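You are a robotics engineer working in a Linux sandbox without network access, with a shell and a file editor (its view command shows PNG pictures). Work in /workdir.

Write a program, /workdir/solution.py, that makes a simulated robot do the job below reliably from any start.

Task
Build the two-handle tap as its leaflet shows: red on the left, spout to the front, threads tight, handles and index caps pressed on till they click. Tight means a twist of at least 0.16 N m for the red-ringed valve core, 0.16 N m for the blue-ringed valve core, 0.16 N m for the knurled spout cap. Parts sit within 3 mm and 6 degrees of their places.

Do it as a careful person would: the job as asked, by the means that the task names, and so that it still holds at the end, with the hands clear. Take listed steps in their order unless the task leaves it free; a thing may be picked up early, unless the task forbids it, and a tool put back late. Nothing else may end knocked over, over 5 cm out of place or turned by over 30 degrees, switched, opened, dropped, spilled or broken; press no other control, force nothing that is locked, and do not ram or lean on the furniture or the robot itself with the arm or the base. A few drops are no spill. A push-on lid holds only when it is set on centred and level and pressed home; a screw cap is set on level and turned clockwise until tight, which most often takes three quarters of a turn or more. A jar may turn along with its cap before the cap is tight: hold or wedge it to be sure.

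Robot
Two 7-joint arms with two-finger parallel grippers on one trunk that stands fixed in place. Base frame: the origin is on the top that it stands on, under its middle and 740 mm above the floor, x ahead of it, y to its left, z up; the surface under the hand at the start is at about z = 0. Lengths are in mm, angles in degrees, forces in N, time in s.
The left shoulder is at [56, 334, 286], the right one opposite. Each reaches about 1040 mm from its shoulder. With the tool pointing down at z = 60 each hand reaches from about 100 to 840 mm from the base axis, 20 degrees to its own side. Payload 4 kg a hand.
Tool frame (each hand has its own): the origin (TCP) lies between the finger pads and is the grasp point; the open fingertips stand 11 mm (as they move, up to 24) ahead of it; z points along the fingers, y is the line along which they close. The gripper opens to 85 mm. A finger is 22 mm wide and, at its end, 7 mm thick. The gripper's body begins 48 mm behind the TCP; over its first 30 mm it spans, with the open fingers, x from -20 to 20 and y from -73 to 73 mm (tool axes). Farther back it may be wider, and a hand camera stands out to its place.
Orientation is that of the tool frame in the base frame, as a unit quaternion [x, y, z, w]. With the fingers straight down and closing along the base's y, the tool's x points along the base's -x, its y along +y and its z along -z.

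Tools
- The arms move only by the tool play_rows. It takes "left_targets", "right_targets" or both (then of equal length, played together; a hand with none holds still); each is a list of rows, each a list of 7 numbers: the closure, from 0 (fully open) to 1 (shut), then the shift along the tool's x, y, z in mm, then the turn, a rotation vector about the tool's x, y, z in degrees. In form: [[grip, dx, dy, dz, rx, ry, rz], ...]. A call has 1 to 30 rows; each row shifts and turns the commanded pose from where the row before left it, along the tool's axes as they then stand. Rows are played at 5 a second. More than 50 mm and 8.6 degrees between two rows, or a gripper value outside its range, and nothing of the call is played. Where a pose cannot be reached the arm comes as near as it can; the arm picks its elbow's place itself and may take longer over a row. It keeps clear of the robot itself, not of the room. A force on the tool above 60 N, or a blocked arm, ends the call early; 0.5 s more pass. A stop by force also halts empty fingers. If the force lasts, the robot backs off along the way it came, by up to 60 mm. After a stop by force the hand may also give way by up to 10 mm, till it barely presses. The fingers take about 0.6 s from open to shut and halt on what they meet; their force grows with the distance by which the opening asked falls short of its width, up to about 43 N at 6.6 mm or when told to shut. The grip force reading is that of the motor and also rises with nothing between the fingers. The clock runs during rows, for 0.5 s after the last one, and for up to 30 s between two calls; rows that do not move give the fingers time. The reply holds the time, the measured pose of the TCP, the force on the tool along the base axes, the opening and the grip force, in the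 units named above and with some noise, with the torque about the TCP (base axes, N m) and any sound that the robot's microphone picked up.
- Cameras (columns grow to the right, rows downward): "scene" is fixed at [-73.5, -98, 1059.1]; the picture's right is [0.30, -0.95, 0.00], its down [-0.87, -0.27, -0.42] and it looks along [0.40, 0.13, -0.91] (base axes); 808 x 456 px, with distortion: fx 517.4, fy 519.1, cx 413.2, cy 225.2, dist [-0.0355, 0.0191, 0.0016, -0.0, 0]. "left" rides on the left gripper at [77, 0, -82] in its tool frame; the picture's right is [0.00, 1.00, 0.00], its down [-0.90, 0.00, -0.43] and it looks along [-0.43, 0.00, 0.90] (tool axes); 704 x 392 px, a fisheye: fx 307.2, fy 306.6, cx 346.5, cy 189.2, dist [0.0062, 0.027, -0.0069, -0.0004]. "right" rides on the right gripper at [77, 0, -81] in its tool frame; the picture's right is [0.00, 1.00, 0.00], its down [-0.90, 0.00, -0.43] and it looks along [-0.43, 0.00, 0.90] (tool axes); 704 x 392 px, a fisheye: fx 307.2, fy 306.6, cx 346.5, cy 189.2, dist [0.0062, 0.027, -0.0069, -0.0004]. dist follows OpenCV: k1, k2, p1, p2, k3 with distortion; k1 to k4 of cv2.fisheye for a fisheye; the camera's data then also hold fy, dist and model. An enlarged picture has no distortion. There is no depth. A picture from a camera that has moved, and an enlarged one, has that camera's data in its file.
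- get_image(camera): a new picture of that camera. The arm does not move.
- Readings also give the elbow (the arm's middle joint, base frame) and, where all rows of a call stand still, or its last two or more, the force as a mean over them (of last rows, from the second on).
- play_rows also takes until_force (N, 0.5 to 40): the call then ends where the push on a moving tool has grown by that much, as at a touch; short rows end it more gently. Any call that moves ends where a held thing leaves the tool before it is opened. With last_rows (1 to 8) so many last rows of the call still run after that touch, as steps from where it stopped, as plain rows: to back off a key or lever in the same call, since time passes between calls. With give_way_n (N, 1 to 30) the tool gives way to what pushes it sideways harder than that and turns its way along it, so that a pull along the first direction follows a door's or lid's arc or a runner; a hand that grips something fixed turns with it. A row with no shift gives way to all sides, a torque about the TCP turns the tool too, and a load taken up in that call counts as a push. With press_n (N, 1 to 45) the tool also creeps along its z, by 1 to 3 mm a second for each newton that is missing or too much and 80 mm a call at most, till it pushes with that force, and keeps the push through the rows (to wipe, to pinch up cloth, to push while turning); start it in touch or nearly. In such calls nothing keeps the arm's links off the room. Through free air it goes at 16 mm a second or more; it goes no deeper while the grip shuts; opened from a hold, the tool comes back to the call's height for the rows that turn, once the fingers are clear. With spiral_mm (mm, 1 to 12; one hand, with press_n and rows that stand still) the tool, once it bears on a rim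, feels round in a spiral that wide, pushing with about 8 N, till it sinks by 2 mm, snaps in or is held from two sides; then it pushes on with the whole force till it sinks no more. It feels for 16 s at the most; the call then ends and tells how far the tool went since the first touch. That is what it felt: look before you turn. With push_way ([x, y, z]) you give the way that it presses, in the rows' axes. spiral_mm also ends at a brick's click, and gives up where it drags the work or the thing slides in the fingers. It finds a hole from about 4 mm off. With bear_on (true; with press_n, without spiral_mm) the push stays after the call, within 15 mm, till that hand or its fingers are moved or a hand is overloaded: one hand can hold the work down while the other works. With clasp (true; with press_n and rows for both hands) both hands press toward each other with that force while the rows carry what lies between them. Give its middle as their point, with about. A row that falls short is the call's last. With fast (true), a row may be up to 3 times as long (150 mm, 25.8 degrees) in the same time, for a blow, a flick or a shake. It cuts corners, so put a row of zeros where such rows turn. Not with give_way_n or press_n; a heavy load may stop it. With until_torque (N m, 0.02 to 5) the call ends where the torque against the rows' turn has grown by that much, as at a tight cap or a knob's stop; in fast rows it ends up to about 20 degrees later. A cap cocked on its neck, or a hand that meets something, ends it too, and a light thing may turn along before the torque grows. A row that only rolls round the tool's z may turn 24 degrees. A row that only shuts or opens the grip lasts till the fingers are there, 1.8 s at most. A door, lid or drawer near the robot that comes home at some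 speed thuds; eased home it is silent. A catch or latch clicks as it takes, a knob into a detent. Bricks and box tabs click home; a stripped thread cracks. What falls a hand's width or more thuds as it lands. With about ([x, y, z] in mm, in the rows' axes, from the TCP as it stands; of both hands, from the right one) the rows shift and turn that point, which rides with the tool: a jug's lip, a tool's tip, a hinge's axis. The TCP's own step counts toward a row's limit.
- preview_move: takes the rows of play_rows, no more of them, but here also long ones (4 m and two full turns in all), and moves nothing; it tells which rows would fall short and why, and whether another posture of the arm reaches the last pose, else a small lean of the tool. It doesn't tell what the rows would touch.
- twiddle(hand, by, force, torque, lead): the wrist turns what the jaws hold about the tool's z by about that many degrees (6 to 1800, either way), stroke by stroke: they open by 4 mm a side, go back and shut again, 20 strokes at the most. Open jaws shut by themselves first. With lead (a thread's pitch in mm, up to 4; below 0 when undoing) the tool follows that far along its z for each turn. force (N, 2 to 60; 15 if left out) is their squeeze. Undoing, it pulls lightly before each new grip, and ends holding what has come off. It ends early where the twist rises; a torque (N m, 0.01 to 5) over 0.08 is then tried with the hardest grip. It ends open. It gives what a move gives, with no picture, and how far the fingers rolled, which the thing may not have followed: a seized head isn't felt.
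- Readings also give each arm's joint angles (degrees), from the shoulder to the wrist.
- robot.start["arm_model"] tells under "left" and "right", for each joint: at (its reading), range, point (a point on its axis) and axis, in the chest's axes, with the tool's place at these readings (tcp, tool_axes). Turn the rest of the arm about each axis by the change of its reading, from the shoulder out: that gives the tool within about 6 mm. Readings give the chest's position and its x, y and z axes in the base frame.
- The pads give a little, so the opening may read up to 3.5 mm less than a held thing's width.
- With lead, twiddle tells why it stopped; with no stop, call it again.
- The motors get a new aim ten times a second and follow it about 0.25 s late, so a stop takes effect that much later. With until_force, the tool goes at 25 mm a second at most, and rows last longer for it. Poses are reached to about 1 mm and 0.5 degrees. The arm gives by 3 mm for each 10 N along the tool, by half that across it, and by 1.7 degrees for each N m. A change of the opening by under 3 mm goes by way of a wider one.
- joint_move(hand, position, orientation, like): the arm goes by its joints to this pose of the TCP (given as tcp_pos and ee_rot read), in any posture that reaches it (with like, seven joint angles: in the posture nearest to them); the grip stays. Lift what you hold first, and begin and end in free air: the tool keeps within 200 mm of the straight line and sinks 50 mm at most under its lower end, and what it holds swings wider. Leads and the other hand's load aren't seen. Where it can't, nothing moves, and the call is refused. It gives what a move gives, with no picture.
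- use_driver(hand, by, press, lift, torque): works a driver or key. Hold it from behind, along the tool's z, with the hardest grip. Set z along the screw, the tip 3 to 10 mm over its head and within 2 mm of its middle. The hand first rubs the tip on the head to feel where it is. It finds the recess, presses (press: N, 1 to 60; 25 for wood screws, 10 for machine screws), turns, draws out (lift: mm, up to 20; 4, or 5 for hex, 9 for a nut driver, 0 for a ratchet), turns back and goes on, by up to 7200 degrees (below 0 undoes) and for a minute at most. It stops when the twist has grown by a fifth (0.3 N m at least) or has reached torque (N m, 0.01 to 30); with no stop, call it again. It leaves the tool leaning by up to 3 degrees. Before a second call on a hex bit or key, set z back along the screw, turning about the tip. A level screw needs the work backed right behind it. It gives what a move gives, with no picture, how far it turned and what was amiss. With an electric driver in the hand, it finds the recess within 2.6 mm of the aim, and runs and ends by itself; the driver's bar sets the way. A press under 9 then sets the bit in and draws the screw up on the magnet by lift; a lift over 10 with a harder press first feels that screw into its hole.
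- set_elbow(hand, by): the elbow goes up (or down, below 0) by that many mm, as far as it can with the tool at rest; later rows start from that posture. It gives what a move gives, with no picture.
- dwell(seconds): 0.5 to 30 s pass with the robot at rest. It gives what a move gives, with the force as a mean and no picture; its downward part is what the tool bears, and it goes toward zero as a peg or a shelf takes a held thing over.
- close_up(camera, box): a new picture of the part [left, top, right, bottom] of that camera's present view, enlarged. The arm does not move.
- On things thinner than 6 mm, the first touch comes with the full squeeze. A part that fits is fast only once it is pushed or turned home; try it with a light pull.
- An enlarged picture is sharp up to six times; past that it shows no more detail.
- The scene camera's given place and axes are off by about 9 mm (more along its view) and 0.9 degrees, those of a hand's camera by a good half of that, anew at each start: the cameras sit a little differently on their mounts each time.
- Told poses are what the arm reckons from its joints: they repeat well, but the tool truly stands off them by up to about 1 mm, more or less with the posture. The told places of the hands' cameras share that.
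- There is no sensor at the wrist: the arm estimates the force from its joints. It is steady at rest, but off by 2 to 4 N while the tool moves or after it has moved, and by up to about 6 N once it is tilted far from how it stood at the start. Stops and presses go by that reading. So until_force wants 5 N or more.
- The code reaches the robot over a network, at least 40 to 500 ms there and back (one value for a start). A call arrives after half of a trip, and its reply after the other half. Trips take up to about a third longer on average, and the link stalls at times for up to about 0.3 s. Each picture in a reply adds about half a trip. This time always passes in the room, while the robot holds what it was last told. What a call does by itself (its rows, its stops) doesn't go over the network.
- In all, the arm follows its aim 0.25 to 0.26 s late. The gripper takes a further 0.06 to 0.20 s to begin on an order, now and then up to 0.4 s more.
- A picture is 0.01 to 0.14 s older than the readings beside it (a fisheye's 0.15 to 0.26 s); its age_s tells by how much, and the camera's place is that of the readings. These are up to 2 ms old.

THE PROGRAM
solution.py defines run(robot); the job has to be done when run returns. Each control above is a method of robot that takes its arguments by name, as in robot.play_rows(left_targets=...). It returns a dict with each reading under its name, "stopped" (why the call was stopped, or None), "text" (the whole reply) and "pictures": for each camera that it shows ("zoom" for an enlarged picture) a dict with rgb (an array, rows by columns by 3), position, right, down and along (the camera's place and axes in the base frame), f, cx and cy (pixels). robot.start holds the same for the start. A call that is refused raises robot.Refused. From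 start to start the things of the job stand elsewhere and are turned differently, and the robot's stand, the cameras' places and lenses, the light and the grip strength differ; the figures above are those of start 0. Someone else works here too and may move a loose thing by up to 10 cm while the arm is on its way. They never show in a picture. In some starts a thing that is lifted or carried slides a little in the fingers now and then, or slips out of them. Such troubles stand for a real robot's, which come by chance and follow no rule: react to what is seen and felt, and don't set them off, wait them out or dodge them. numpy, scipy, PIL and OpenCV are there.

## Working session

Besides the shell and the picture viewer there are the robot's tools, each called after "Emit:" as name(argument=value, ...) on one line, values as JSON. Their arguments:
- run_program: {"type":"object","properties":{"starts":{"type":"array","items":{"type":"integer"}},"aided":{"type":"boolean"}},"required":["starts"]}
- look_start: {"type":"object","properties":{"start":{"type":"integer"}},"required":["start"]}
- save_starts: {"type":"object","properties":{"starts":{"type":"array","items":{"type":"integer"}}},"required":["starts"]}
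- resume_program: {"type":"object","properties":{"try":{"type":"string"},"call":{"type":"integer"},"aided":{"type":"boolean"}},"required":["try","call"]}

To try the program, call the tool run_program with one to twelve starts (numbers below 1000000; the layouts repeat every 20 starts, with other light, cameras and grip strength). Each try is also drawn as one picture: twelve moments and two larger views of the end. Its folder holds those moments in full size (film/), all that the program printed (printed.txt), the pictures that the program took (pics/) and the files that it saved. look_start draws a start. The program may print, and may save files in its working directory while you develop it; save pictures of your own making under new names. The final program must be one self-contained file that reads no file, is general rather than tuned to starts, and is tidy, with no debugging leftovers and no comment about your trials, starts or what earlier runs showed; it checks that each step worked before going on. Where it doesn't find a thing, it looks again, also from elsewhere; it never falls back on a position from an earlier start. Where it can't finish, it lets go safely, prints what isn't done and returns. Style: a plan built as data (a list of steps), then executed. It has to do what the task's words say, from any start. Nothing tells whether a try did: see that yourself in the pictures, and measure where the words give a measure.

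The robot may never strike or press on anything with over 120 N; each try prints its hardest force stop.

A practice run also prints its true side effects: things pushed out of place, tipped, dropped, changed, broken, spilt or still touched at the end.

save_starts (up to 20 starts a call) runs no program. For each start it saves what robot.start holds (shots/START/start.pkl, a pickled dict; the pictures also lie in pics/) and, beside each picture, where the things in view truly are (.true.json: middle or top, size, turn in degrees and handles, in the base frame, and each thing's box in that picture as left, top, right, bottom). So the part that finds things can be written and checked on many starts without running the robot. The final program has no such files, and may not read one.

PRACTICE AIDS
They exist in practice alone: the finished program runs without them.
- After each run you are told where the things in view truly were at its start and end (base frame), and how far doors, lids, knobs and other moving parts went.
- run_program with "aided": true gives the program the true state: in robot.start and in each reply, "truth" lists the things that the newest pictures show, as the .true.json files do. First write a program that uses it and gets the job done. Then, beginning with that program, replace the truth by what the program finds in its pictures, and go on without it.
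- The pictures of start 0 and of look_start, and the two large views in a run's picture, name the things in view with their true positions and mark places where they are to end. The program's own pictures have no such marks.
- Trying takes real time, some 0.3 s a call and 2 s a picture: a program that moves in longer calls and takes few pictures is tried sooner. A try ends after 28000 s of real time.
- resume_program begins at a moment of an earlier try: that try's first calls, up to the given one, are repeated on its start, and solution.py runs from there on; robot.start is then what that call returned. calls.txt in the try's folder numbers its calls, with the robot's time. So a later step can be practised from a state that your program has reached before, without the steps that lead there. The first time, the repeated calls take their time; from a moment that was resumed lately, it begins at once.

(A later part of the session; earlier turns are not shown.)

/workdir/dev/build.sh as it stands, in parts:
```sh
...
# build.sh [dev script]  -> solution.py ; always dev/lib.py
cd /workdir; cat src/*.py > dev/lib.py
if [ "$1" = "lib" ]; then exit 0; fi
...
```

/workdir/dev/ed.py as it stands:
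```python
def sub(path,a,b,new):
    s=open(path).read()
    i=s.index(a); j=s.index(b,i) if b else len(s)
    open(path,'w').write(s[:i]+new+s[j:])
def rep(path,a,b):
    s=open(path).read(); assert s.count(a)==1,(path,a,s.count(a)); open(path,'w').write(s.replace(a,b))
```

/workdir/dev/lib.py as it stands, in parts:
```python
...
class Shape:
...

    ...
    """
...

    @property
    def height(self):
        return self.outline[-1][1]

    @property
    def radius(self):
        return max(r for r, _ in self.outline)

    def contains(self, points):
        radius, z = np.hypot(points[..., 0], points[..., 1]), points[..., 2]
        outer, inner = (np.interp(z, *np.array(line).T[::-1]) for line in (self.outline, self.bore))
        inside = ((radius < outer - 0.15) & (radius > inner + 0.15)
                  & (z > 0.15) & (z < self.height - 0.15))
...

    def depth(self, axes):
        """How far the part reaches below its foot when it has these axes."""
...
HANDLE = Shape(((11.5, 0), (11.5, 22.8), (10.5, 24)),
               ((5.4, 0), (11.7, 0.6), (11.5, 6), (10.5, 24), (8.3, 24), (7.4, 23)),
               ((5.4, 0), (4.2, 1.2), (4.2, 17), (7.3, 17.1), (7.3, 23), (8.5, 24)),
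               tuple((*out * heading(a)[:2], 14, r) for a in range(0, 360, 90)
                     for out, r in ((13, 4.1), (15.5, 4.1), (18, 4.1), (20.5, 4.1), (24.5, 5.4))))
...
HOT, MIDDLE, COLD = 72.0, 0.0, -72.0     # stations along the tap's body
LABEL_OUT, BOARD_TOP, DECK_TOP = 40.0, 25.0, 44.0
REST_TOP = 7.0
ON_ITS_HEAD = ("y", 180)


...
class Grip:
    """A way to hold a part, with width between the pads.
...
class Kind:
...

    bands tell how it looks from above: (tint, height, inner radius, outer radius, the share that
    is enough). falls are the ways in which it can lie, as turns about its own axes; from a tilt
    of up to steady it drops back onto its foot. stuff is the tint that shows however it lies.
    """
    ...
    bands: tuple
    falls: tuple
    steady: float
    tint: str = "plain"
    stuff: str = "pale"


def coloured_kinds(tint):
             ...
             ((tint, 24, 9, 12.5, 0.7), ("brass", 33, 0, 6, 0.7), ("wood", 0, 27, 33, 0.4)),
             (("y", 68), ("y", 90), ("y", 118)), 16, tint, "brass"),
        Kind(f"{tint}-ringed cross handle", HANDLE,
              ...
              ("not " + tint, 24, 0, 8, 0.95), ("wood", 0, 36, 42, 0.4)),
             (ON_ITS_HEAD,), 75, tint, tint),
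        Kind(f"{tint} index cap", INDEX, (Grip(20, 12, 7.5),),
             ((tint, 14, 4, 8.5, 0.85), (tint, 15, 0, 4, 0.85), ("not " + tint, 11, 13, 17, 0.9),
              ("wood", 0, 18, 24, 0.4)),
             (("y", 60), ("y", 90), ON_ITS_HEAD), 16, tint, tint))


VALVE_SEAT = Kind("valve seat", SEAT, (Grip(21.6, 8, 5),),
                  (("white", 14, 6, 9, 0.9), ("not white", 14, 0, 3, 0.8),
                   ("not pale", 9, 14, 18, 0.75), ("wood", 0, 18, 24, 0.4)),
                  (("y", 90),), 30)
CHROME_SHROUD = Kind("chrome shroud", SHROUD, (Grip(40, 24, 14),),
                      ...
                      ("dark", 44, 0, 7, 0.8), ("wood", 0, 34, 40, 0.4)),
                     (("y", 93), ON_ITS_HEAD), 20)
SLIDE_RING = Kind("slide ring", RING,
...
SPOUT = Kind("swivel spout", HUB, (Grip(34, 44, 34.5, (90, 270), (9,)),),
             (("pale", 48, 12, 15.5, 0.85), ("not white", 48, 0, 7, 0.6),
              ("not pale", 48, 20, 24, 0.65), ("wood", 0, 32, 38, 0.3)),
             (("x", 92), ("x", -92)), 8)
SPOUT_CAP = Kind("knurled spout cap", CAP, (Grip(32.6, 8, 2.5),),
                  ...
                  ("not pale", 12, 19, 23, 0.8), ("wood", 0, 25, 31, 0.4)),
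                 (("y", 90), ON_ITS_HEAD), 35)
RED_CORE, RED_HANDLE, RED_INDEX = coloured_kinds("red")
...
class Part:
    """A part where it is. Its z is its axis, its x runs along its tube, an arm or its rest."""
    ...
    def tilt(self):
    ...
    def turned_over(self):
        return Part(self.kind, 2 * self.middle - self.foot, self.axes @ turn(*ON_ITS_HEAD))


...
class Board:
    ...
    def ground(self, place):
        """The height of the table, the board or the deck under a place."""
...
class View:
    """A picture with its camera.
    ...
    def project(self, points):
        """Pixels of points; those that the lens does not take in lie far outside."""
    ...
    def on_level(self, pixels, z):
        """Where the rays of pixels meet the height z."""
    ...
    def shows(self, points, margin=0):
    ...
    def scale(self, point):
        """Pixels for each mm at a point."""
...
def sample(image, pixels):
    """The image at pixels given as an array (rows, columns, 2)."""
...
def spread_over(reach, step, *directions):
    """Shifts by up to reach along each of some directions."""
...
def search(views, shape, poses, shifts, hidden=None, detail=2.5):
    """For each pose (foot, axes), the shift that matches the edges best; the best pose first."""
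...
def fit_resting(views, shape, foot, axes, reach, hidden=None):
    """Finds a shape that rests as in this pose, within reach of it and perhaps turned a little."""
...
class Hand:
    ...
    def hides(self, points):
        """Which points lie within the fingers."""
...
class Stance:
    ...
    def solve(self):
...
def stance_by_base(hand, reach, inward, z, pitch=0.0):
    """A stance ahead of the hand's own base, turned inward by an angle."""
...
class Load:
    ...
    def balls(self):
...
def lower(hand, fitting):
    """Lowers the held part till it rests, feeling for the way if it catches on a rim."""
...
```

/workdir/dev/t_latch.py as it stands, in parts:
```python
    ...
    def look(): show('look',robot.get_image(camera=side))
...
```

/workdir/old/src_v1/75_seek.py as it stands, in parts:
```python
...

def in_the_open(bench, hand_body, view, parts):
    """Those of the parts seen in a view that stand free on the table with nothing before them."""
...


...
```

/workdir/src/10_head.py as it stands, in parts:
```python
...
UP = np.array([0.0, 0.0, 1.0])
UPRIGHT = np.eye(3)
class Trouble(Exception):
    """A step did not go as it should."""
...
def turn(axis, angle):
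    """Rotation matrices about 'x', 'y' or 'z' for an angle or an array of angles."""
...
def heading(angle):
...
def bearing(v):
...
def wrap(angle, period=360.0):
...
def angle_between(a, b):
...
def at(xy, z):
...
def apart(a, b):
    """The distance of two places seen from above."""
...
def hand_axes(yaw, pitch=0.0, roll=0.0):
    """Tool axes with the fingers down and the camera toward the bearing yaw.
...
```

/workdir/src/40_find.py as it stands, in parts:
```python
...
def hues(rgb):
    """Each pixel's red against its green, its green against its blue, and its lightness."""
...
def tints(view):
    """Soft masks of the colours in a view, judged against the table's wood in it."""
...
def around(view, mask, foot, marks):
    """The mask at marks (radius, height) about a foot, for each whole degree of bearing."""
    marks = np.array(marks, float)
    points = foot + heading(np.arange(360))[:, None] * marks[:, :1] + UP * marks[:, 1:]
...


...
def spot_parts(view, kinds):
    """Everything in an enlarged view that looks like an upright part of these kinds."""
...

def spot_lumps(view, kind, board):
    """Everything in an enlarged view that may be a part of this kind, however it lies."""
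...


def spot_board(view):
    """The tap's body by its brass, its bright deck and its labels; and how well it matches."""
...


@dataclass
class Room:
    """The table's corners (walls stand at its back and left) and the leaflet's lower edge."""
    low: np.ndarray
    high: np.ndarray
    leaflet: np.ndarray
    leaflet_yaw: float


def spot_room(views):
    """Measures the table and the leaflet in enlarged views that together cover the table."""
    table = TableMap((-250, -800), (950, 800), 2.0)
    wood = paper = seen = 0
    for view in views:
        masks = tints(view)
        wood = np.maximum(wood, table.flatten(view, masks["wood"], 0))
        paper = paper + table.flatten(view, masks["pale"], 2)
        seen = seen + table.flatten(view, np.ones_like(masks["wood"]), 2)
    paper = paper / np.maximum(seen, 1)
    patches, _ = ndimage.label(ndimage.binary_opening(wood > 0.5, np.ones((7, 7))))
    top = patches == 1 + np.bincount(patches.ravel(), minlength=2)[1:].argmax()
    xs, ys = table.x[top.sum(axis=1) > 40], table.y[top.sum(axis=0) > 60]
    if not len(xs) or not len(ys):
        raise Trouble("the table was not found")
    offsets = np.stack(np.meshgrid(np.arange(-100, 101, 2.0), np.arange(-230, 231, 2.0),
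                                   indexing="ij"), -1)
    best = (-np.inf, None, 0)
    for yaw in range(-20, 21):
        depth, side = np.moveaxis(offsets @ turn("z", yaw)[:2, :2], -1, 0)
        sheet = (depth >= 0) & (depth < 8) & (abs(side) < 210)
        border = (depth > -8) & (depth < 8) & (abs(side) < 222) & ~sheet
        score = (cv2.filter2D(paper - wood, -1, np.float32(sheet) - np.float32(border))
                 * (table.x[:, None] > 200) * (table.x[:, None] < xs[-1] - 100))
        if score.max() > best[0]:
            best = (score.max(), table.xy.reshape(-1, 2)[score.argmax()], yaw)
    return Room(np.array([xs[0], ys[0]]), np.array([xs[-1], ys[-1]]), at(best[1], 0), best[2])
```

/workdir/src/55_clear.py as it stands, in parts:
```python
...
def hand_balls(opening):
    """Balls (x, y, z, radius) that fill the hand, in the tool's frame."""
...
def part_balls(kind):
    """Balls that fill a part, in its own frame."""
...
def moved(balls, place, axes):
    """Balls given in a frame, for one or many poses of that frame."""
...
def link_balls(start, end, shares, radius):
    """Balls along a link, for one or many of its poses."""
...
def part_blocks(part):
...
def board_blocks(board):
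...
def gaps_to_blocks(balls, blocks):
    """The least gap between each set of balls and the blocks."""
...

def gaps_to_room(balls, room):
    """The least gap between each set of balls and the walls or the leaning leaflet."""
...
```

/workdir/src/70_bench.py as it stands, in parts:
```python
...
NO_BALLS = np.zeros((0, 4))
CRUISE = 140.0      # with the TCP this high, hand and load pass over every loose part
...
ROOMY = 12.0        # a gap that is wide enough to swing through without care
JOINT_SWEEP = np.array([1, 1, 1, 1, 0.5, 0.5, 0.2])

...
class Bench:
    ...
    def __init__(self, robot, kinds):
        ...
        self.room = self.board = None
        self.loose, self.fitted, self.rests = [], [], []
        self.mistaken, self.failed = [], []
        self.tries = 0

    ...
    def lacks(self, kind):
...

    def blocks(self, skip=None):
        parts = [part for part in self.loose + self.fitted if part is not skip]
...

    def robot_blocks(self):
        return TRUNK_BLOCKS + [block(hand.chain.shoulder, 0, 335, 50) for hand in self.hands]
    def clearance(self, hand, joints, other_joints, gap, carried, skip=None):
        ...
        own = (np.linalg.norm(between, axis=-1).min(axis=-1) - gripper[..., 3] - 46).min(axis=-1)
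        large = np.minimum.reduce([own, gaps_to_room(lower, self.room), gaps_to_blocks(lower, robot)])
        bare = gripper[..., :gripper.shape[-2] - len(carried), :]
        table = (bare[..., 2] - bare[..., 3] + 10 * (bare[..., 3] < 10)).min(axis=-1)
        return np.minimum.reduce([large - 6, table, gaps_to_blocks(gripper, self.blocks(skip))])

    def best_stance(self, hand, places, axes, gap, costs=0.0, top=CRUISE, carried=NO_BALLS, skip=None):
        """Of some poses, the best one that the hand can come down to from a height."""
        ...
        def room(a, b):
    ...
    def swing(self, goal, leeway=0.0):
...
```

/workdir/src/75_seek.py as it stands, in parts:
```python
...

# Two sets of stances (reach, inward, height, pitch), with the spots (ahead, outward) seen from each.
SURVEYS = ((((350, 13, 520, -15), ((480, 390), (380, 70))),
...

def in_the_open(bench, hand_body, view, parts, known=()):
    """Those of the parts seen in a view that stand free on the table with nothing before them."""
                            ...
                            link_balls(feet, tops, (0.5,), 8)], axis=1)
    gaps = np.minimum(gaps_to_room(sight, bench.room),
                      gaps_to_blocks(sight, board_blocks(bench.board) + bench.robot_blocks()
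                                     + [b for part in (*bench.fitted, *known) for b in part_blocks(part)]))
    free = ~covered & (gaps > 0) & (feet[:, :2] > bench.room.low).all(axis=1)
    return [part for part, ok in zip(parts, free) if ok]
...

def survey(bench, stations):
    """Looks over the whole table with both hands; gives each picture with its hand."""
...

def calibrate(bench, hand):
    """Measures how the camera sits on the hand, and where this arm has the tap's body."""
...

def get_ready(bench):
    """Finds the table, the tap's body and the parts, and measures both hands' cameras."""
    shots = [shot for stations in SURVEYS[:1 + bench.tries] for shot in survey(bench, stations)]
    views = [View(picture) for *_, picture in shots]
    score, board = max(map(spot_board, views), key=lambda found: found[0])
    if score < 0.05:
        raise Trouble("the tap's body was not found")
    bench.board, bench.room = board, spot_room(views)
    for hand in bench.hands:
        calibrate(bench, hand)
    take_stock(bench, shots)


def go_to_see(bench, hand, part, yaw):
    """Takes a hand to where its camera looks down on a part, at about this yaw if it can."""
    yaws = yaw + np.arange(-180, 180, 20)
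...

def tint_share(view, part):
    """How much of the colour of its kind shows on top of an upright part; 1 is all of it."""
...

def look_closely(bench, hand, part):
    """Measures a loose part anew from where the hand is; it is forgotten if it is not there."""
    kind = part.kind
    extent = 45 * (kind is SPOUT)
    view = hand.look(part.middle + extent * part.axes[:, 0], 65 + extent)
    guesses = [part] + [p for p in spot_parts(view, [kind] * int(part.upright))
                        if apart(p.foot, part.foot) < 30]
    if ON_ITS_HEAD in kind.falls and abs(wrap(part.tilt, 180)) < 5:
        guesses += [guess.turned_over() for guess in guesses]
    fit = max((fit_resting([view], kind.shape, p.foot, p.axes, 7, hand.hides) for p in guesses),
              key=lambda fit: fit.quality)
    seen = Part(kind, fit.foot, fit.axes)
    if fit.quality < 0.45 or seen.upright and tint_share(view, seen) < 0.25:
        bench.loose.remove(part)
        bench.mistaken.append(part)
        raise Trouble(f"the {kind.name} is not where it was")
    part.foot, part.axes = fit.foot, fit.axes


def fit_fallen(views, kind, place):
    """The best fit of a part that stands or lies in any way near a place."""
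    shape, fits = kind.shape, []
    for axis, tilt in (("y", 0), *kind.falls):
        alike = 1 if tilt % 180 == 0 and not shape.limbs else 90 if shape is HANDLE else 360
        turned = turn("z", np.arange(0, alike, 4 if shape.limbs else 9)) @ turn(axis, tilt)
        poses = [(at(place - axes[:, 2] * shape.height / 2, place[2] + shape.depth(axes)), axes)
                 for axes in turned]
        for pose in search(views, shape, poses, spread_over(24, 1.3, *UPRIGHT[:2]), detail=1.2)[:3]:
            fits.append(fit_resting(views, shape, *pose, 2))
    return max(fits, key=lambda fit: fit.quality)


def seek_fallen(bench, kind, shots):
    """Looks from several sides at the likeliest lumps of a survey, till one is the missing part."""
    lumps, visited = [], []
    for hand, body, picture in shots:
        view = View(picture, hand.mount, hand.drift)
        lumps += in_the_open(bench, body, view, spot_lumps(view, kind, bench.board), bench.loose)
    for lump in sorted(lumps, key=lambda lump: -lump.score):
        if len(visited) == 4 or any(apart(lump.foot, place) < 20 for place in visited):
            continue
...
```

```bash
cd /workdir && python - <<'E'
import sys; sys.path.insert(0,'dev')
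from ed import *
H='src/10_head.py'
rep(H,'''LABEL_OUT, BOARD_TOP, DECK_TOP = 40.0, 25.0, 44.0
REST_TOP = 7.0
ON_ITS_HEAD = ("y", 180)
''','''LABEL_OUT = 40.0                         # the labels lie this far before them
BOARD_TOP, DECK_TOP = 24.0, 44.0
REST_TOP = 7.0                           # the slide ring comes on a small wooden rest
''')
rep(H,'''    is enough). falls are the ways in which it can lie, as turns about its own axes; from a tilt
    of up to steady it drops back onto its foot. stuff is the tint that shows however it lies.''',
'''    is enough). falls are its axes in each way in which it can lie; from a tilt of up to steady
    it drops back onto its foot. stuff is the tint that shows however it lies.''')
rep(H,'''    falls: tuple
    steady: float
    tint: str = "plain"
    stuff: str = "pale"
''','''    falls: np.ndarray
    steady: float
    tint: str = "plain"
    stuff: str = "plain"

    def settles_at(self, tilt):
        """The tilt at which it comes to rest if it is let go at a tilt."""
        tilts = [round(angle_between(fall[:, 2], UP)) for fall in self.falls if tilt > self.steady]
        return min(tilts, key=lambda rest: abs(rest - tilt), default=0)
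''')
rep(H,'''(("y", 68), ("y", 90), ("y", 118)), 16, tint, "brass")''','''turn("y", (68, 90, 118)), 16, tint, "brass")''')
rep(H,'''(ON_ITS_HEAD,), 75, tint, tint)''','''turn("y", (180,)), 75, tint)''')
rep(H,'''(("y", 60), ("y", 90), ON_ITS_HEAD), 16''','''turn("y", (59, 90, 180)), 16''')
rep(H,'''INDEX, (Grip(20, 12, 7.5),)''','''INDEX, (Grip(20, 12, 7.5), Grip(20, 8.5, 1))''')
rep(H,'''SEAT, (Grip(21.6, 8, 5),)''','''SEAT, (Grip(21.6, 8, 5), Grip(21.6, 10.5, 1))''')
rep(H,'''(("y", 90),), 30)''','''turn("y", (90,)), 30)''')
rep(H,'''(("y", 93), ON_ITS_HEAD), 20)''','''turn("y", (93, 180)), 20)''')
rep(H,'''(), 45)''','''turn("y", ()), 45)''')
rep(H,'''(("x", 92), ("x", -92)), 8)''','''turn("y", 3.5) @ turn("x", (93, -93)), 8)''')
rep(H,'''(("y", 90), ON_ITS_HEAD), 35)''','''turn("y", (90, 180)), 35)''')
rep(H,'''self.axes @ turn(*ON_ITS_HEAD))''','''self.axes @ turn("y", 180))''')
rep(H,'''    def contains(self, points):''','''    @property
    def area(self):
        """About how much it hides, from whatever side it is seen."""
        return 1.3 * (self.radius * (self.radius + self.height) + sum(r * r for *_, r in self.limbs))

    @property
    def centre(self):
        """About the middle of what it hides."""
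        body = UP * self.height / 2
        return body + sum(1.3 * r * r * (limb - body) for *limb, r in self.limbs) / self.area

    def contains(self, points):''')
sub('src/40_find.py','def spot_lumps','def spot_board','''def spot_newcomers(view, before, kind, known):
    """The places of things that an earlier view did not show, scored by how they suit a kind.

    What lies within the known balls is left out.
    """
    masks = tints(view)
    pixels = np.stack(np.meshgrid(*map(np.arange, view.size)), -1)
    then = sample(before.rgb, before.project(view.on_level(pixels, 0)))
    change = np.moveaxis(hues(view.rgb) - hues(then), 0, -1) * (1.5, 1.5, 0.6)
    new = np.uint8((np.linalg.norm(change - np.median(change, axis=(0, 1)), axis=2) > 0.15)
                   & (np.maximum(masks["not wood"], masks["sharp"]) > 0.5) & then.any(axis=2))
    for ball in known[view.shows(known[:, :3], -40)]:
        cv2.circle(new, view.project(ball[:3]).astype(int), int(ball[3] * view.scale(ball[:3])), 0, -1)
    patches, count = ndimage.label(ndimage.binary_opening(new, iterations=3))
    for inside in (patches == k + 1 for k in range(count)):
        place = view.on_level(pixels[inside].mean(axis=0), 20)
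        size = inside.sum() / max(view.scale(place), 0.1) ** 2 / kind.shape.area
        yield place, min(size, 1 / size) * (0.3 + masks[kind.stuff][inside].mean())


''')
S='src/75_seek.py'
sub(S,'# Two sets','def in_the_open','''# The stances (reach, inward, height, pitch) of a survey, with the spots (ahead, outward) seen.
SURVEY = (((350, 13, 520, -15), ((480, 390), (380, 70))),
          ((335, 20, 420, 4), ((170, 400), (130, 130))),
          ((400, 30, 430, -12), ((500, 260), (330, -60))),
          ((300, 2, 400, 0), ((250, 430), (120, 200))))


''')
rep(S,'def in_the_open(bench, hand_body, view, parts, known=()):','def in_the_open(bench, hand_body, view, parts):')
rep(S,'''    gaps = np.minimum(gaps_to_room(sight, bench.room),
                      gaps_to_blocks(sight, board_blocks(bench.board) + bench.robot_blocks()
                                     + [b for part in (*bench.fitted, *known) for b in part_blocks(part)]))
''','''    gaps = np.minimum(gaps_to_room(sight, bench.room),
                      gaps_to_blocks(sight, bench.tap_blocks() + bench.robot_blocks()))
''')
sub(S,'def survey','def calibrate','''@dataclass
class Shot:
    """A picture of a survey, with the hand that took it and the balls that then filled the hand."""
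    hand: Hand
    body: np.ndarray
    picture: dict

    @property
    def view(self):
        return View(self.picture, self.hand.mount, self.hand.drift)


def survey(bench):
    """Looks over the whole table with both hands."""
    shots = []
    for pose, spots in SURVEY:
        for hand in bench.hands:
            stance = stance_by_base(hand, *pose)
            if bench.room:
                bench.swing(stance)
            else:
                hand.swing(stance.solve()[0])
        for hand, (x, y) in product(bench.hands, spots):
            picture = hand.look(at((x, hand.outward * y), 0), 245).picture
            shots.append(Shot(hand, moved(hand_balls(hand.opening), hand.place, hand.axes), picture))
    return shots


def take_stock(bench, shots):
    """Finds the table, the leaflet and the upright loose parts in the pictures of a survey."""
    bench.room = spot_room([shot.view for shot in shots])
    kinds = list(dict.fromkeys(bench.wanted))
    seen = [replace(part, score=0.7 * part.score) for part in bench.loose]
    for shot in shots:
        for part in in_the_open(bench, shot.body, shot.view, spot_parts(shot.view, kinds)):
            if not any(p.kind is part.kind and overlap(part, p) for p in bench.doubtful):
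                fit = fit_resting([shot.view], part.kind.shape, part.foot, part.axes, 6)
                score = part.score * fit.quality + 0.25 * (part.kind.tint != "plain")
                seen.append(Part(part.kind, fit.foot, fit.axes, score))
    bench.loose = []
    for part in sorted(seen, key=lambda part: -part.score):
        if (part.score > 0.25 and bench.lacks(part.kind)
                and not any(overlap(part, other) for other in bench.loose)):
            bench.loose.append(part)


''')
sub(S,'    shots = [shot for stations','    score, board = max','''    shots = bench.first_shots = survey(bench)
    views = [shot.view for shot in shots]
''')
sub(S,'def go_to_see','def tint_share','')
sub(S,'def look_closely',None,'''def look_closely(bench, hand, part):
    """Measures a loose part anew from where the hand is; it is doubted if it is not there."""
    kind = part.kind
    view = hand.look(part.foot + part.axes @ kind.shape.centre, 110 if kind is SPOUT else 65)
    guesses = [part] + [p for p in spot_parts(view, [kind] * int(part.upright))
                        if apart(p.foot, part.foot) < 30]
    if kind.settles_at(180) == 180 and abs(wrap(part.tilt, 180)) < 5:
        guesses += [guess.turned_over() for guess in guesses]
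    fit = max((fit_resting([view], kind.shape, p.foot, p.axes, 7, hand.hides) for p in guesses),
              key=lambda fit: fit.quality)
    seen = Part(kind, fit.foot, fit.axes)
    if fit.quality < 0.33 or seen.upright and (fit.quality < 0.45 or tint_share(view, seen) < 0.25):
        bench.doubt(part)
        raise Trouble(f"the {kind.name} is not where it was")
    part.foot, part.axes = fit.foot, fit.axes


def views_around(bench, hand, place, radius):
    """Views down on a place from up to three sides."""
    views, yaws = [], np.arange(0, 360, 20)
    ahead, axes = bearing(place - hand.chain.shoulder), hand_axes(yaws)
    for side in (-100, 0, 100):
        for back, z in ((0, CRUISE), (0, 200), (60, 240), (120, 280), (170, 330), (220, 380)):
            places = at(place, z) + back * heading(yaws)
            sight = link_balls(place + 0 * places, places + axes @ hand.camera_place,
                               np.linspace(0.15, 1, 30), 12)
            hidden = gaps_to_blocks(sight, bench.robot_blocks() + bench.blocks()) < 0
            stance = bench.best_stance(hand, places, axes, 85,
                                       0.2 * abs(wrap(yaws - ahead - side)) + 50 * hidden)
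            if stance:
                with suppress(Trouble):
                    bench.travel(stance)
                    views.append(hand.look(place, radius))
                break
    return views


def fit_fallen(views, kind, place):
    """The best fit of a part that stands or lies in any way near a place on the ground."""
    shape, fits = kind.shape, []
    for fall in (UPRIGHT, *kind.falls):
        alike = 90 if shape is HANDLE else 360 if shape.limbs or abs(fall[2, 2]) < 0.99 else 1
        turned = turn("z", np.arange(0, alike, 4 if shape.limbs else 9)) @ fall
        poses = [(at(place - axes @ shape.centre, place[2] + shape.depth(axes)), axes)
                 for axes in turned]
        for pose in search(views, shape, poses, spread_over(26, 1.3, *UPRIGHT[:2]), detail=1.2)[:3]:
            fits.append(fit_resting(views, shape, *pose, 2))
    return max(fits, key=lambda fit: fit.quality)


def examine(bench, kind, place):
    """Looks from several sides for a part of a kind at a place; gives it if it is there."""
    grounds = {bench.board.ground(near) for near in place + spread_over(20, 20, *UPRIGHT[:2])}
    for hand in sorted(bench.hands, key=lambda hand: abs(apart(hand.chain.shoulder, place) - 400)):
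        views = views_around(bench, hand, place, 110 if kind is SPOUT else 65)
        if views:
            fit = max((fit_fallen(views, kind, at(place, ground)) for ground in grounds),
                      key=lambda fit: fit.quality)
            if fit.quality < 0.38:
                return None
            bench.loose.append(Part(kind, fit.foot, fit.axes, fit.quality))
            return bench.loose[-1]
    return None


def seek(bench, kind):
    """Surveys the table again for a missing part, and examines the likeliest places."""
    bench.park_both()
    shots = survey(bench)
    take_stock(bench, shots)
    known = np.vstack([NO_BALLS] + [moved(part_balls(part.kind), part.foot, part.axes)
                                    for part in bench.loose + bench.fitted]) + (0, 0, 0, 6)
    leads = [(part.middle, 0.3) for part in bench.doubtful if part.kind is kind]
    for shot, first in zip(shots, bench.first_shots):
        leads += spot_newcomers(shot.view, first.view, kind, known)
    visited = []
    for place, score in sorted(leads, key=lambda lead: -lead[1]):
        if not bench.lacks(kind) or len(visited) == 4 or score < 0.05:
            return
        if bench.room.holds(place) and all(apart(place, other) > 20 for other in visited):
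            visited.append(place)
            examine(bench, kind, place)
''')
B='src/70_bench.py'
rep(B,'''        self.loose, self.fitted, self.rests = [], [], []
        self.mistaken, self.failed = [], []
''','''        self.first_shots = []
        self.loose, self.fitted, self.rests = [], [], []
        self.doubtful, self.failed = [], []
''')
sub(B,'    def blocks(','    def robot_blocks','''    def doubt(self, part):
        """Forgets a loose part; only a look from close by will find it at this place again."""
        if part in self.loose:
            self.loose.remove(part)
            self.doubtful.append(part)

    def tap_blocks(self, skip=None):
        return board_blocks(self.board) + [b for part in self.fitted if part is not skip
                                           for b in part_blocks(part)]

    def blocks(self, skip=None):
        return self.tap_blocks(skip) + [b for part in self.loose if part is not skip
                                        for b in part_blocks(part)]

''')
rep(B,'''        large = np.minimum.reduce([own, gaps_to_room(lower, self.room), gaps_to_blocks(lower, robot)])
''','''        lower[..., 3] += ARM_MARGIN * (lower[..., 3] > 10)
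''')
rep(B,'''        return np.minimum.reduce([large - 6, table, gaps_to_blocks(gripper, self.blocks(skip))])''',
'''        return np.minimum.reduce([own - ARM_MARGIN, table, gaps_to_room(lower, self.room),
                                  gaps_to_blocks(lower, robot),
                                  gaps_to_blocks(gripper, self.blocks(skip))])''')
rep(B,'''JOINT_SWEEP''' + ''' = np.array''','''ARM_MARGIN = 6.0    # added to all but the fingers near the room and the robot
JOINT_SWEEP = np.array''')
rep('src/40_find.py','''    leaflet_yaw: float

''','''    leaflet_yaw: float

    def gaps(self, balls):
        """The least gap between each set of balls and the walls or the leaning leaflet."""
        local = (balls[..., :3] - self.leaflet) @ turn("z", self.leaflet_yaw)
        sheet = np.maximum(0.485 * local[..., 2] - 0.874 * local[..., 0],
                           np.maximum(abs(local[..., 1]) - 211, local[..., 2] - 267))
        walls = (self.high - balls[..., :2]).min(axis=-1)
        return (np.minimum(sheet - 3, walls - 2) - balls[..., 3]).min(axis=-1)

    def holds(self, place):
        """Whether a place is over the table, and not behind the leaflet."""
        return (place[:2] > self.low).all() and self.gaps(np.array([[*place, 0]])) > -5

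''')
sub('src/55_clear.py','def gaps_to_room',None,'')
import re,glob
for f in glob.glob('src/*.py'):
    s=open(f).read()
    s=re.sub(r'gaps_to_room\((\w+), (\w+)\.room\)',r'\2.room.gaps(\1)',s)
    open(f,'w').write(s.rstrip('\n')+'\n'+('' if '90_' in f else '\n\n'))
E
grep -n "gaps_to_room\|mistaken\|ON_ITS_HEAD\|go_to_see\|\.falls" src/*
```

```text
src/20_shapes.py:78:ON_ITS_HEAD = ("y", 180)
src/20_shapes.py:127:             (ON_ITS_HEAD,), 75, tint, tint),
src/20_shapes.py:131:             (("y", 60), ("y", 90), ON_ITS_HEAD), 16, tint, tint))
src/20_shapes.py:141:                     (("y", 93), ON_ITS_HEAD), 20)
src/20_shapes.py:154:                 (("y", 90), ON_ITS_HEAD), 35)
src/20_shapes.py:184:        return Part(self.kind, 2 * self.middle - self.foot, self.axes @ turn(*ON_ITS_HEAD))
src/55_clear.py:90:def gaps_to_room(balls, room):
src/70_bench.py:31:        self.mistaken, self.failed = [], []
src/70_bench.py:56:        large = np.minimum.reduce([own, gaps_to_room(lower, self.room), gaps_to_blocks(lower, robot)])
src/75_seek.py:22:    gaps = np.minimum(gaps_to_room(sight, bench.room),
src/75_seek.py:59:            doubts = sum(p.kind is part.kind and overlap(part, p) for p in bench.mistaken)
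src/75_seek.py:106:def go_to_see(bench, hand, part, yaw):
src/75_seek.py:135:    if ON_ITS_HEAD in kind.falls and abs(wrap(part.tilt, 180)) < 5:
src/75_seek.py:142:        bench.mistaken.append(part)
src/75_seek.py:150:    for axis, tilt in (("y", 0), *kind.falls):
src/75_seek.py:174:                    go_to_see(bench, hand, lump, bearing(lump.foot - hand.chain.shoulder) + side)
src/80_pick.py:116:    go_to_see(bench, hand, part, bearing(stance.axes[:, 0]))
src/80_pick.py:152:        gaps_to_room(low, bench.room), gaps_to_room(high, bench.room),
src/80_pick.py:166:    falls = [abs(tilt) for _, tilt in kind.falls]Traceback (most recent call last):
  File "<stdin>", line 4, in <module>
  File "/workdir/dev/ed.py", line 6, in rep
    s=open(path).read(); assert s.count(a)==1,(path,a,s.count(a)); open(path,'w').write(s.replace(a,b))
                                ^^^^^^^^^^^^^
AssertionError: ('src/10_head.py', 'LABEL_OUT, BOARD_TOP, DECK_TOP = 40.0, 25.0, 44.0\nREST_TOP = 7.0\nON_ITS_HEAD = ("y", 180)\n', 0)
```

```bash
cd /workdir && cat > /tmp/e1.py <<'E'
import sys; sys.path.insert(0,'dev')
from ed import *
H='src/20_shapes.py'
rep(H,'''LABEL_OUT, BOARD_TOP, DECK_TOP = 40.0, 25.0, 44.0
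REST_TOP = 7.0
ON_ITS_HEAD = ("y", 180)
''','''LABEL_OUT = 40.0                         # the labels lie this far before them
BOARD_TOP, DECK_TOP = 24.0, 44.0
REST_TOP = 7.0                           # the slide ring comes on a small wooden rest
''')
rep(H,'''    is enough). falls are the ways in which it can lie, as turns about its own axes; from a tilt
    of up to steady it drops back onto its foot. stuff is the tint that shows however it lies.''',
'''    is enough). falls are its axes in each way in which it can lie; from a tilt of up to steady
    it drops back onto its foot. stuff is the tint that shows however it lies.''')
rep(H,'''    falls: tuple
    steady: float
    tint: str = "plain"
    stuff: str = "pale"
''','''    falls: np.ndarray
    steady: float
    tint: str = "plain"
    stuff: str = "plain"

    def settles_at(self, tilt):
        """The tilt at which it comes to rest if it is let go at a tilt."""
        tilts = [round(angle_between(fall[:, 2], UP)) for fall in self.falls if tilt > self.steady]
        return min(tilts, key=lambda rest: abs(rest - tilt), default=0)
''')
rep(H,'''(("y", 68), ("y", 90), ("y", 118)), 16, tint, "brass")''','''turn("y", (68, 90, 118)), 16, tint, "brass")''')
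rep(H,'''(ON_ITS_HEAD,), 75, tint, tint)''','''turn("y", (180,)), 75, tint)''')
rep(H,'''(("y", 60), ("y", 90), ON_ITS_HEAD), 16''','''turn("y", (59, 90, 180)), 16''')
rep(H,'''INDEX, (Grip(20, 12, 7.5),)''','''INDEX, (Grip(20, 12, 7.5), Grip(20, 8.5, 1))''')
rep(H,'''SEAT, (Grip(21.6, 8, 5),)''','''SEAT, (Grip(21.6, 8, 5), Grip(21.6, 10.5, 1))''')
rep(H,'''(("y", 90),), 30)''','''turn("y", (90,)), 30)''')
rep(H,'''(("y", 93), ON_ITS_HEAD), 20)''','''turn("y", (93, 180)), 20)''')
rep(H,'''(), 45)''','''turn("y", ()), 45)''')
rep(H,'''(("x", 92), ("x", -92)), 8)''','''turn("y", 3.5) @ turn("x", (93, -93)), 8)''')
rep(H,'''(("y", 90), ON_ITS_HEAD), 35)''','''turn("y", (90, 180)), 35)''')
rep(H,'''self.axes @ turn(*ON_ITS_HEAD))''','''self.axes @ turn("y", 180))''')
rep(H,'''    def contains(self, points):''','''    @property
    def area(self):
        """About how much it hides, from whatever side it is seen."""
        return 1.3 * (self.radius * (self.radius + self.height) + sum(r * r for *_, r in self.limbs))

    @property
    def centre(self):
        """About the middle of what it hides."""
        body = UP * self.height / 2
        return body + sum(1.3 * r * r * (limb - body) for *limb, r in self.limbs) / self.area

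    def contains(self, points):''')
E
cat > /tmp/e2.py <<'E'
import sys; sys.path.insert(0,'dev')
from ed import *
sub('src/40_find.py','def spot_lumps','def spot_board','''def spot_newcomers(view, before, kind, known):
    """The places of things that an earlier view did not show, scored by how they suit a kind.

    What lies within the known balls is left out.
    """
    masks = tints(view)
    pixels = np.stack(np.meshgrid(*map(np.arange, view.size)), -1)
    then = sample(before.rgb, before.project(view.on_level(pixels, 0)))
    change = np.moveaxis(hues(view.rgb) - hues(then), 0, -1) * (1.5, 1.5, 0.6)
    new = np.uint8((np.linalg.norm(change - np.median(change, axis=(0, 1)), axis=2) > 0.15)
                   & (np.maximum(masks["not wood"], masks["sharp"]) > 0.5) & then.any(axis=2))
    for ball in known[view.shows(known[:, :3], -40)]:
        cv2.circle(new, view.project(ball[:3]).astype(int).tolist(),
                   int(ball[3] * view.scale(ball[:3])), 0, -1)
    patches, count = ndimage.label(ndimage.binary_opening(new, iterations=3))
    for inside in (patches == k + 1 for k in range(count)):
        place = view.on_level(pixels[inside].mean(axis=0), 20)
        size = inside.sum() / max(view.scale(place), 0.1) ** 2 / kind.shape.area
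        yield place, min(size, 1 / size) * (0.3 + masks[kind.stuff][inside].mean())


''')
rep('src/40_find.py','''    leaflet_yaw: float

''','''    leaflet_yaw: float

    def gaps(self, balls):
        """The least gap between each set of balls and the walls or the leaning leaflet."""
        local = (balls[..., :3] - self.leaflet) @ turn("z", self.leaflet_yaw)
        sheet = np.maximum(0.485 * local[..., 2] - 0.874 * local[..., 0],
                           np.maximum(abs(local[..., 1]) - 211, local[..., 2] - 267))
        walls = (self.high - balls[..., :2]).min(axis=-1)
        return (np.minimum(sheet - 3, walls - 2) - balls[..., 3]).min(axis=-1)

    def holds(self, place):
        """Whether a place is over the table, and not behind the leaflet."""
        return (place[:2] > self.low).all() and self.gaps(np.array([[*place, 0]])) > -5

''')
sub('src/55_clear.py','def gaps_to_room',None,'')
E
cat > /tmp/e3.py <<'E'
import sys; sys.path.insert(0,'dev')
from ed import *
S='src/75_seek.py'
sub(S,'# Two sets','def in_the_open','''# The stances (reach, inward, height, pitch) of a survey, with the spots (ahead, outward) seen.
SURVEY = (((350, 13, 520, -15), ((480, 390), (380, 70))),
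          ((335, 20, 420, 4), ((170, 400), (130, 130))),
          ((400, 30, 430, -12), ((500, 260), (330, -60))),
          ((300, 2, 400, 0), ((250, 430), (120, 200))))


''')
rep(S,'def in_the_open(bench, hand_body, view, parts, known=()):','def in_the_open(bench, hand_body, view, parts):')
rep(S,'''    gaps = np.minimum(gaps_to_room(sight, bench.room),
                      gaps_to_blocks(sight, board_blocks(bench.board) + bench.robot_blocks()
                                     + [b for part in (*bench.fitted, *known) for b in part_blocks(part)]))
''','''    gaps = np.minimum(gaps_to_room(sight, bench.room),
                      gaps_to_blocks(sight, bench.tap_blocks() + bench.robot_blocks()))
''')
sub(S,'def survey','def calibrate','''@dataclass
class Shot:
    """A picture of a survey, with the hand that took it and the balls that then filled the hand."""
    hand: Hand
    body: np.ndarray
    picture: dict

    @property
    def view(self):
        return View(self.picture, self.hand.mount, self.hand.drift)


def survey(bench, stations=SURVEY):
    """Looks over the whole table with both hands."""
    shots = []
    for pose, spots in stations:
        for hand in bench.hands:
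            stance = stance_by_base(hand, *pose)
            if bench.room:
                bench.swing(stance)
            else:
                hand.swing(stance.solve()[0])
        for hand, (x, y) in product(bench.hands, spots):
            picture = hand.look(at((x, hand.outward * y), 0), 245).picture
            shots.append(Shot(hand, moved(hand_balls(hand.opening), hand.place, hand.axes), picture))
    return shots


def take_stock(bench, shots):
    """Finds the table, the leaflet and the upright loose parts in the pictures of a survey."""
    bench.room = spot_room([shot.view for shot in shots])
    kinds = list(dict.fromkeys(bench.wanted))
    seen = [replace(part, score=0.7 * part.score) for part in bench.loose]
    for shot in shots:
        for part in in_the_open(bench, shot.body, shot.view, spot_parts(shot.view, kinds)):
            if not any(p.kind is part.kind and overlap(part, p) for p in bench.doubtful):
                fit = fit_resting([shot.view], part.kind.shape, part.foot, part.axes, 6)
                score = part.score * fit.quality + 0.25 * (part.kind.tint != "plain")
                seen.append(Part(part.kind, fit.foot, fit.axes, score))
    bench.loose = []
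    for part in sorted(seen, key=lambda part: -part.score):
        if (part.score > 0.25 and bench.lacks(part.kind)
                and not any(overlap(part, other) for other in bench.loose)):
            bench.loose.append(part)


''')
sub(S,'def get_ready','def tint_share','''def get_ready(bench):
    """Finds the table, the tap's body and the parts, and measures both hands' cameras."""
    shots = survey(bench, SURVEY[:2 + bool(bench.tries)])
    views = [shot.view for shot in shots]
    score, board = max(map(spot_board, views), key=lambda found: found[0])
    if score < 0.05:
        raise Trouble("the tap's body was not found")
    bench.board, bench.room = board, spot_room(views)
    bench.first_shots = shots + survey(bench, SURVEY[2 + bool(bench.tries):])
    for hand in bench.hands:
        calibrate(bench, hand)
    take_stock(bench, bench.first_shots)


''')
sub(S,'def look_closely',None,'''def look_closely(bench, hand, part):
    """Measures a loose part anew from where the hand is; it is doubted if it is not there."""
    kind = part.kind
    view = hand.look(part.foot + part.axes @ kind.shape.centre, 110 if kind is SPOUT else 65)
    guesses = [part] + [p for p in spot_parts(view, [kind] * int(part.upright))
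                        if apart(p.foot, part.foot) < 30]
    if kind.settles_at(180) == 180 and abs(wrap(part.tilt, 180)) < 5:
        guesses += [guess.turned_over() for guess in guesses]
    fit = max((fit_resting([view], kind.shape, p.foot, p.axes, 7, hand.hides) for p in guesses),
              key=lambda fit: fit.quality)
    seen = Part(kind, fit.foot, fit.axes)
    if fit.quality < 0.33 or seen.upright and (fit.quality < 0.45 or tint_share(view, seen) < 0.25):
        bench.doubt(part)
        raise Trouble(f"the {kind.name} is not where it was")
    part.foot, part.axes = fit.foot, fit.axes


def views_around(bench, hand, place, radius):
    """Views down on a place from up to three sides."""
    views, yaws = [], np.arange(0, 360, 20)
    ahead, axes = bearing(place - hand.chain.shoulder), hand_axes(yaws)
    for side in (-100, 0, 100):
        for back, z in ((0, CRUISE), (0, 200), (60, 240), (120, 280), (170, 330), (220, 380)):
            places = at(place, z) + back * heading(yaws)
            sight = link_balls(place + 0 * places, places + axes @ hand.camera_place,
                               np.linspace(0.15, 1, 30), 12)
            hidden = gaps_to_blocks(sight, bench.robot_blocks() + bench.blocks()) < 0
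            stance = bench.best_stance(hand, places, axes, 85,
                                       0.2 * abs(wrap(yaws - ahead - side)) + 50 * hidden)
            if stance:
                with suppress(Trouble):
                    bench.travel(stance)
                    views.append(hand.look(place, radius))
                break
    return views


def fit_fallen(views, kind, place):
    """The best fit of a part that stands or lies in any way near a place on the ground."""
    shape, fits = kind.shape, []
    for fall in (UPRIGHT, *kind.falls):
        alike = 90 if shape is HANDLE else 360 if shape.limbs or abs(fall[2, 2]) < 0.99 else 1
        turned = turn("z", np.arange(0, alike, 4 if shape.limbs else 9)) @ fall
        poses = [(at(place - axes @ shape.centre, place[2] + shape.depth(axes)), axes)
                 for axes in turned]
        for pose in search(views, shape, poses, spread_over(26, 1.3, *UPRIGHT[:2]), detail=1.2)[:3]:
            fits.append(fit_resting(views, shape, *pose, 2))
    return max(fits, key=lambda fit: fit.quality)


def examine(bench, kind, place):
    """Looks from several sides for a part of a kind at a place; gives it if it is there."""
    grounds = {bench.board.ground(near) for near in place + spread_over(20, 20, *UPRIGHT[:2])}
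    for hand in sorted(bench.hands, key=lambda hand: abs(apart(hand.chain.shoulder, place) - 400)):
        views = views_around(bench, hand, place, 110 if kind is SPOUT else 65)
        if views:
            fit = max((fit_fallen(views, kind, at(place, ground)) for ground in grounds),
                      key=lambda fit: fit.quality)
            if fit.quality < 0.38:
                return None
            bench.loose.append(Part(kind, fit.foot, fit.axes, fit.quality))
            return bench.loose[-1]
    return None


def seek(bench, kind):
    """Surveys the table again for a missing part, and examines the likeliest places."""
    bench.park_both()
    shots = survey(bench)
    take_stock(bench, shots)
    known = np.vstack([NO_BALLS] + [moved(part_balls(part.kind), part.foot, part.axes)
                                    for part in bench.loose + bench.fitted]) + (0, 0, 0, 6)
    leads = [(part.middle, 0.3) for part in bench.doubtful if part.kind is kind]
    for shot, first in zip(shots, bench.first_shots):
        leads += spot_newcomers(shot.view, first.view, kind, known)
    visited = []
    for place, score in sorted(leads, key=lambda lead: -lead[1]):
        if not bench.lacks(kind) or len(visited) == 4 or score < 0.05:
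            return
        if bench.room.holds(place) and all(apart(place, other) > 20 for other in visited):
            visited.append(place)
            examine(bench, kind, place)
''')
B='src/70_bench.py'
rep(B,'''        self.loose, self.fitted, self.rests = [], [], []
        self.mistaken, self.failed = [], []
''','''        self.first_shots = []
        self.loose, self.fitted, self.rests = [], [], []
        self.doubtful, self.failed = [], []
''')
sub(B,'    def blocks(','    def robot_blocks','''    def doubt(self, part):
        """Forgets a loose part; only a look from close by will find it at this place again."""
        if part in self.loose:
            self.loose.remove(part)
            self.doubtful.append(part)

    def tap_blocks(self, skip=None):
        return board_blocks(self.board) + [b for part in self.fitted if part is not skip
                                           for b in part_blocks(part)]

    def blocks(self, skip=None):
        return self.tap_blocks(skip) + [b for part in self.loose if part is not skip
                                        for b in part_blocks(part)]

''')
rep(B,'''        large = np.minimum.reduce([own, gaps_to_room(lower, self.room), gaps_to_blocks(lower, robot)])
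''','''        lower[..., 3] += ARM_MARGIN * (lower[..., 3] > 10)
''')
rep(B,'''        return np.minimum.reduce([large - 6, table, gaps_to_blocks(gripper, self.blocks(skip))])''',
'''        return np.minimum.reduce([own - ARM_MARGIN, table, gaps_to_room(lower, self.room),
                                  gaps_to_blocks(lower, robot),
                                  gaps_to_blocks(gripper, self.blocks(skip))])''')
rep(B,'''JOINT_SWEEP = np.array''','''ARM_MARGIN = 6.0    # added to all but the fingers near the room and the robot
JOINT_SWEEP = np.array''')
import re,glob
for f in glob.glob('src/*.py'):
    s=open(f).read()
    s=re.sub(r'gaps_to_room\((\w+), (\w+)\.room\)',r'\2.room.gaps(\1)',s)
    open(f,'w').write(s.rstrip('\n')+'\n'+('' if '90_' in f else '\n\n'))
E
python /tmp/e1.py; python /tmp/e2.py; python /tmp/e3.py; grep -n "gaps_to_room\|mistaken\|ON_ITS_HEAD\|go_to_see\|\.falls" src/*
```

```text
src/20_shapes.py:128:        tilts = [round(angle_between(fall[:, 2], UP)) for fall in self.falls if tilt > self.steady]
src/75_seek.py:165:    for fall in (UPRIGHT, *kind.falls):
src/80_pick.py:116:    go_to_see(bench, hand, part, bearing(stance.axes[:, 0]))
src/80_pick.py:166:    falls = [abs(tilt) for _, tilt in kind.falls]
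```

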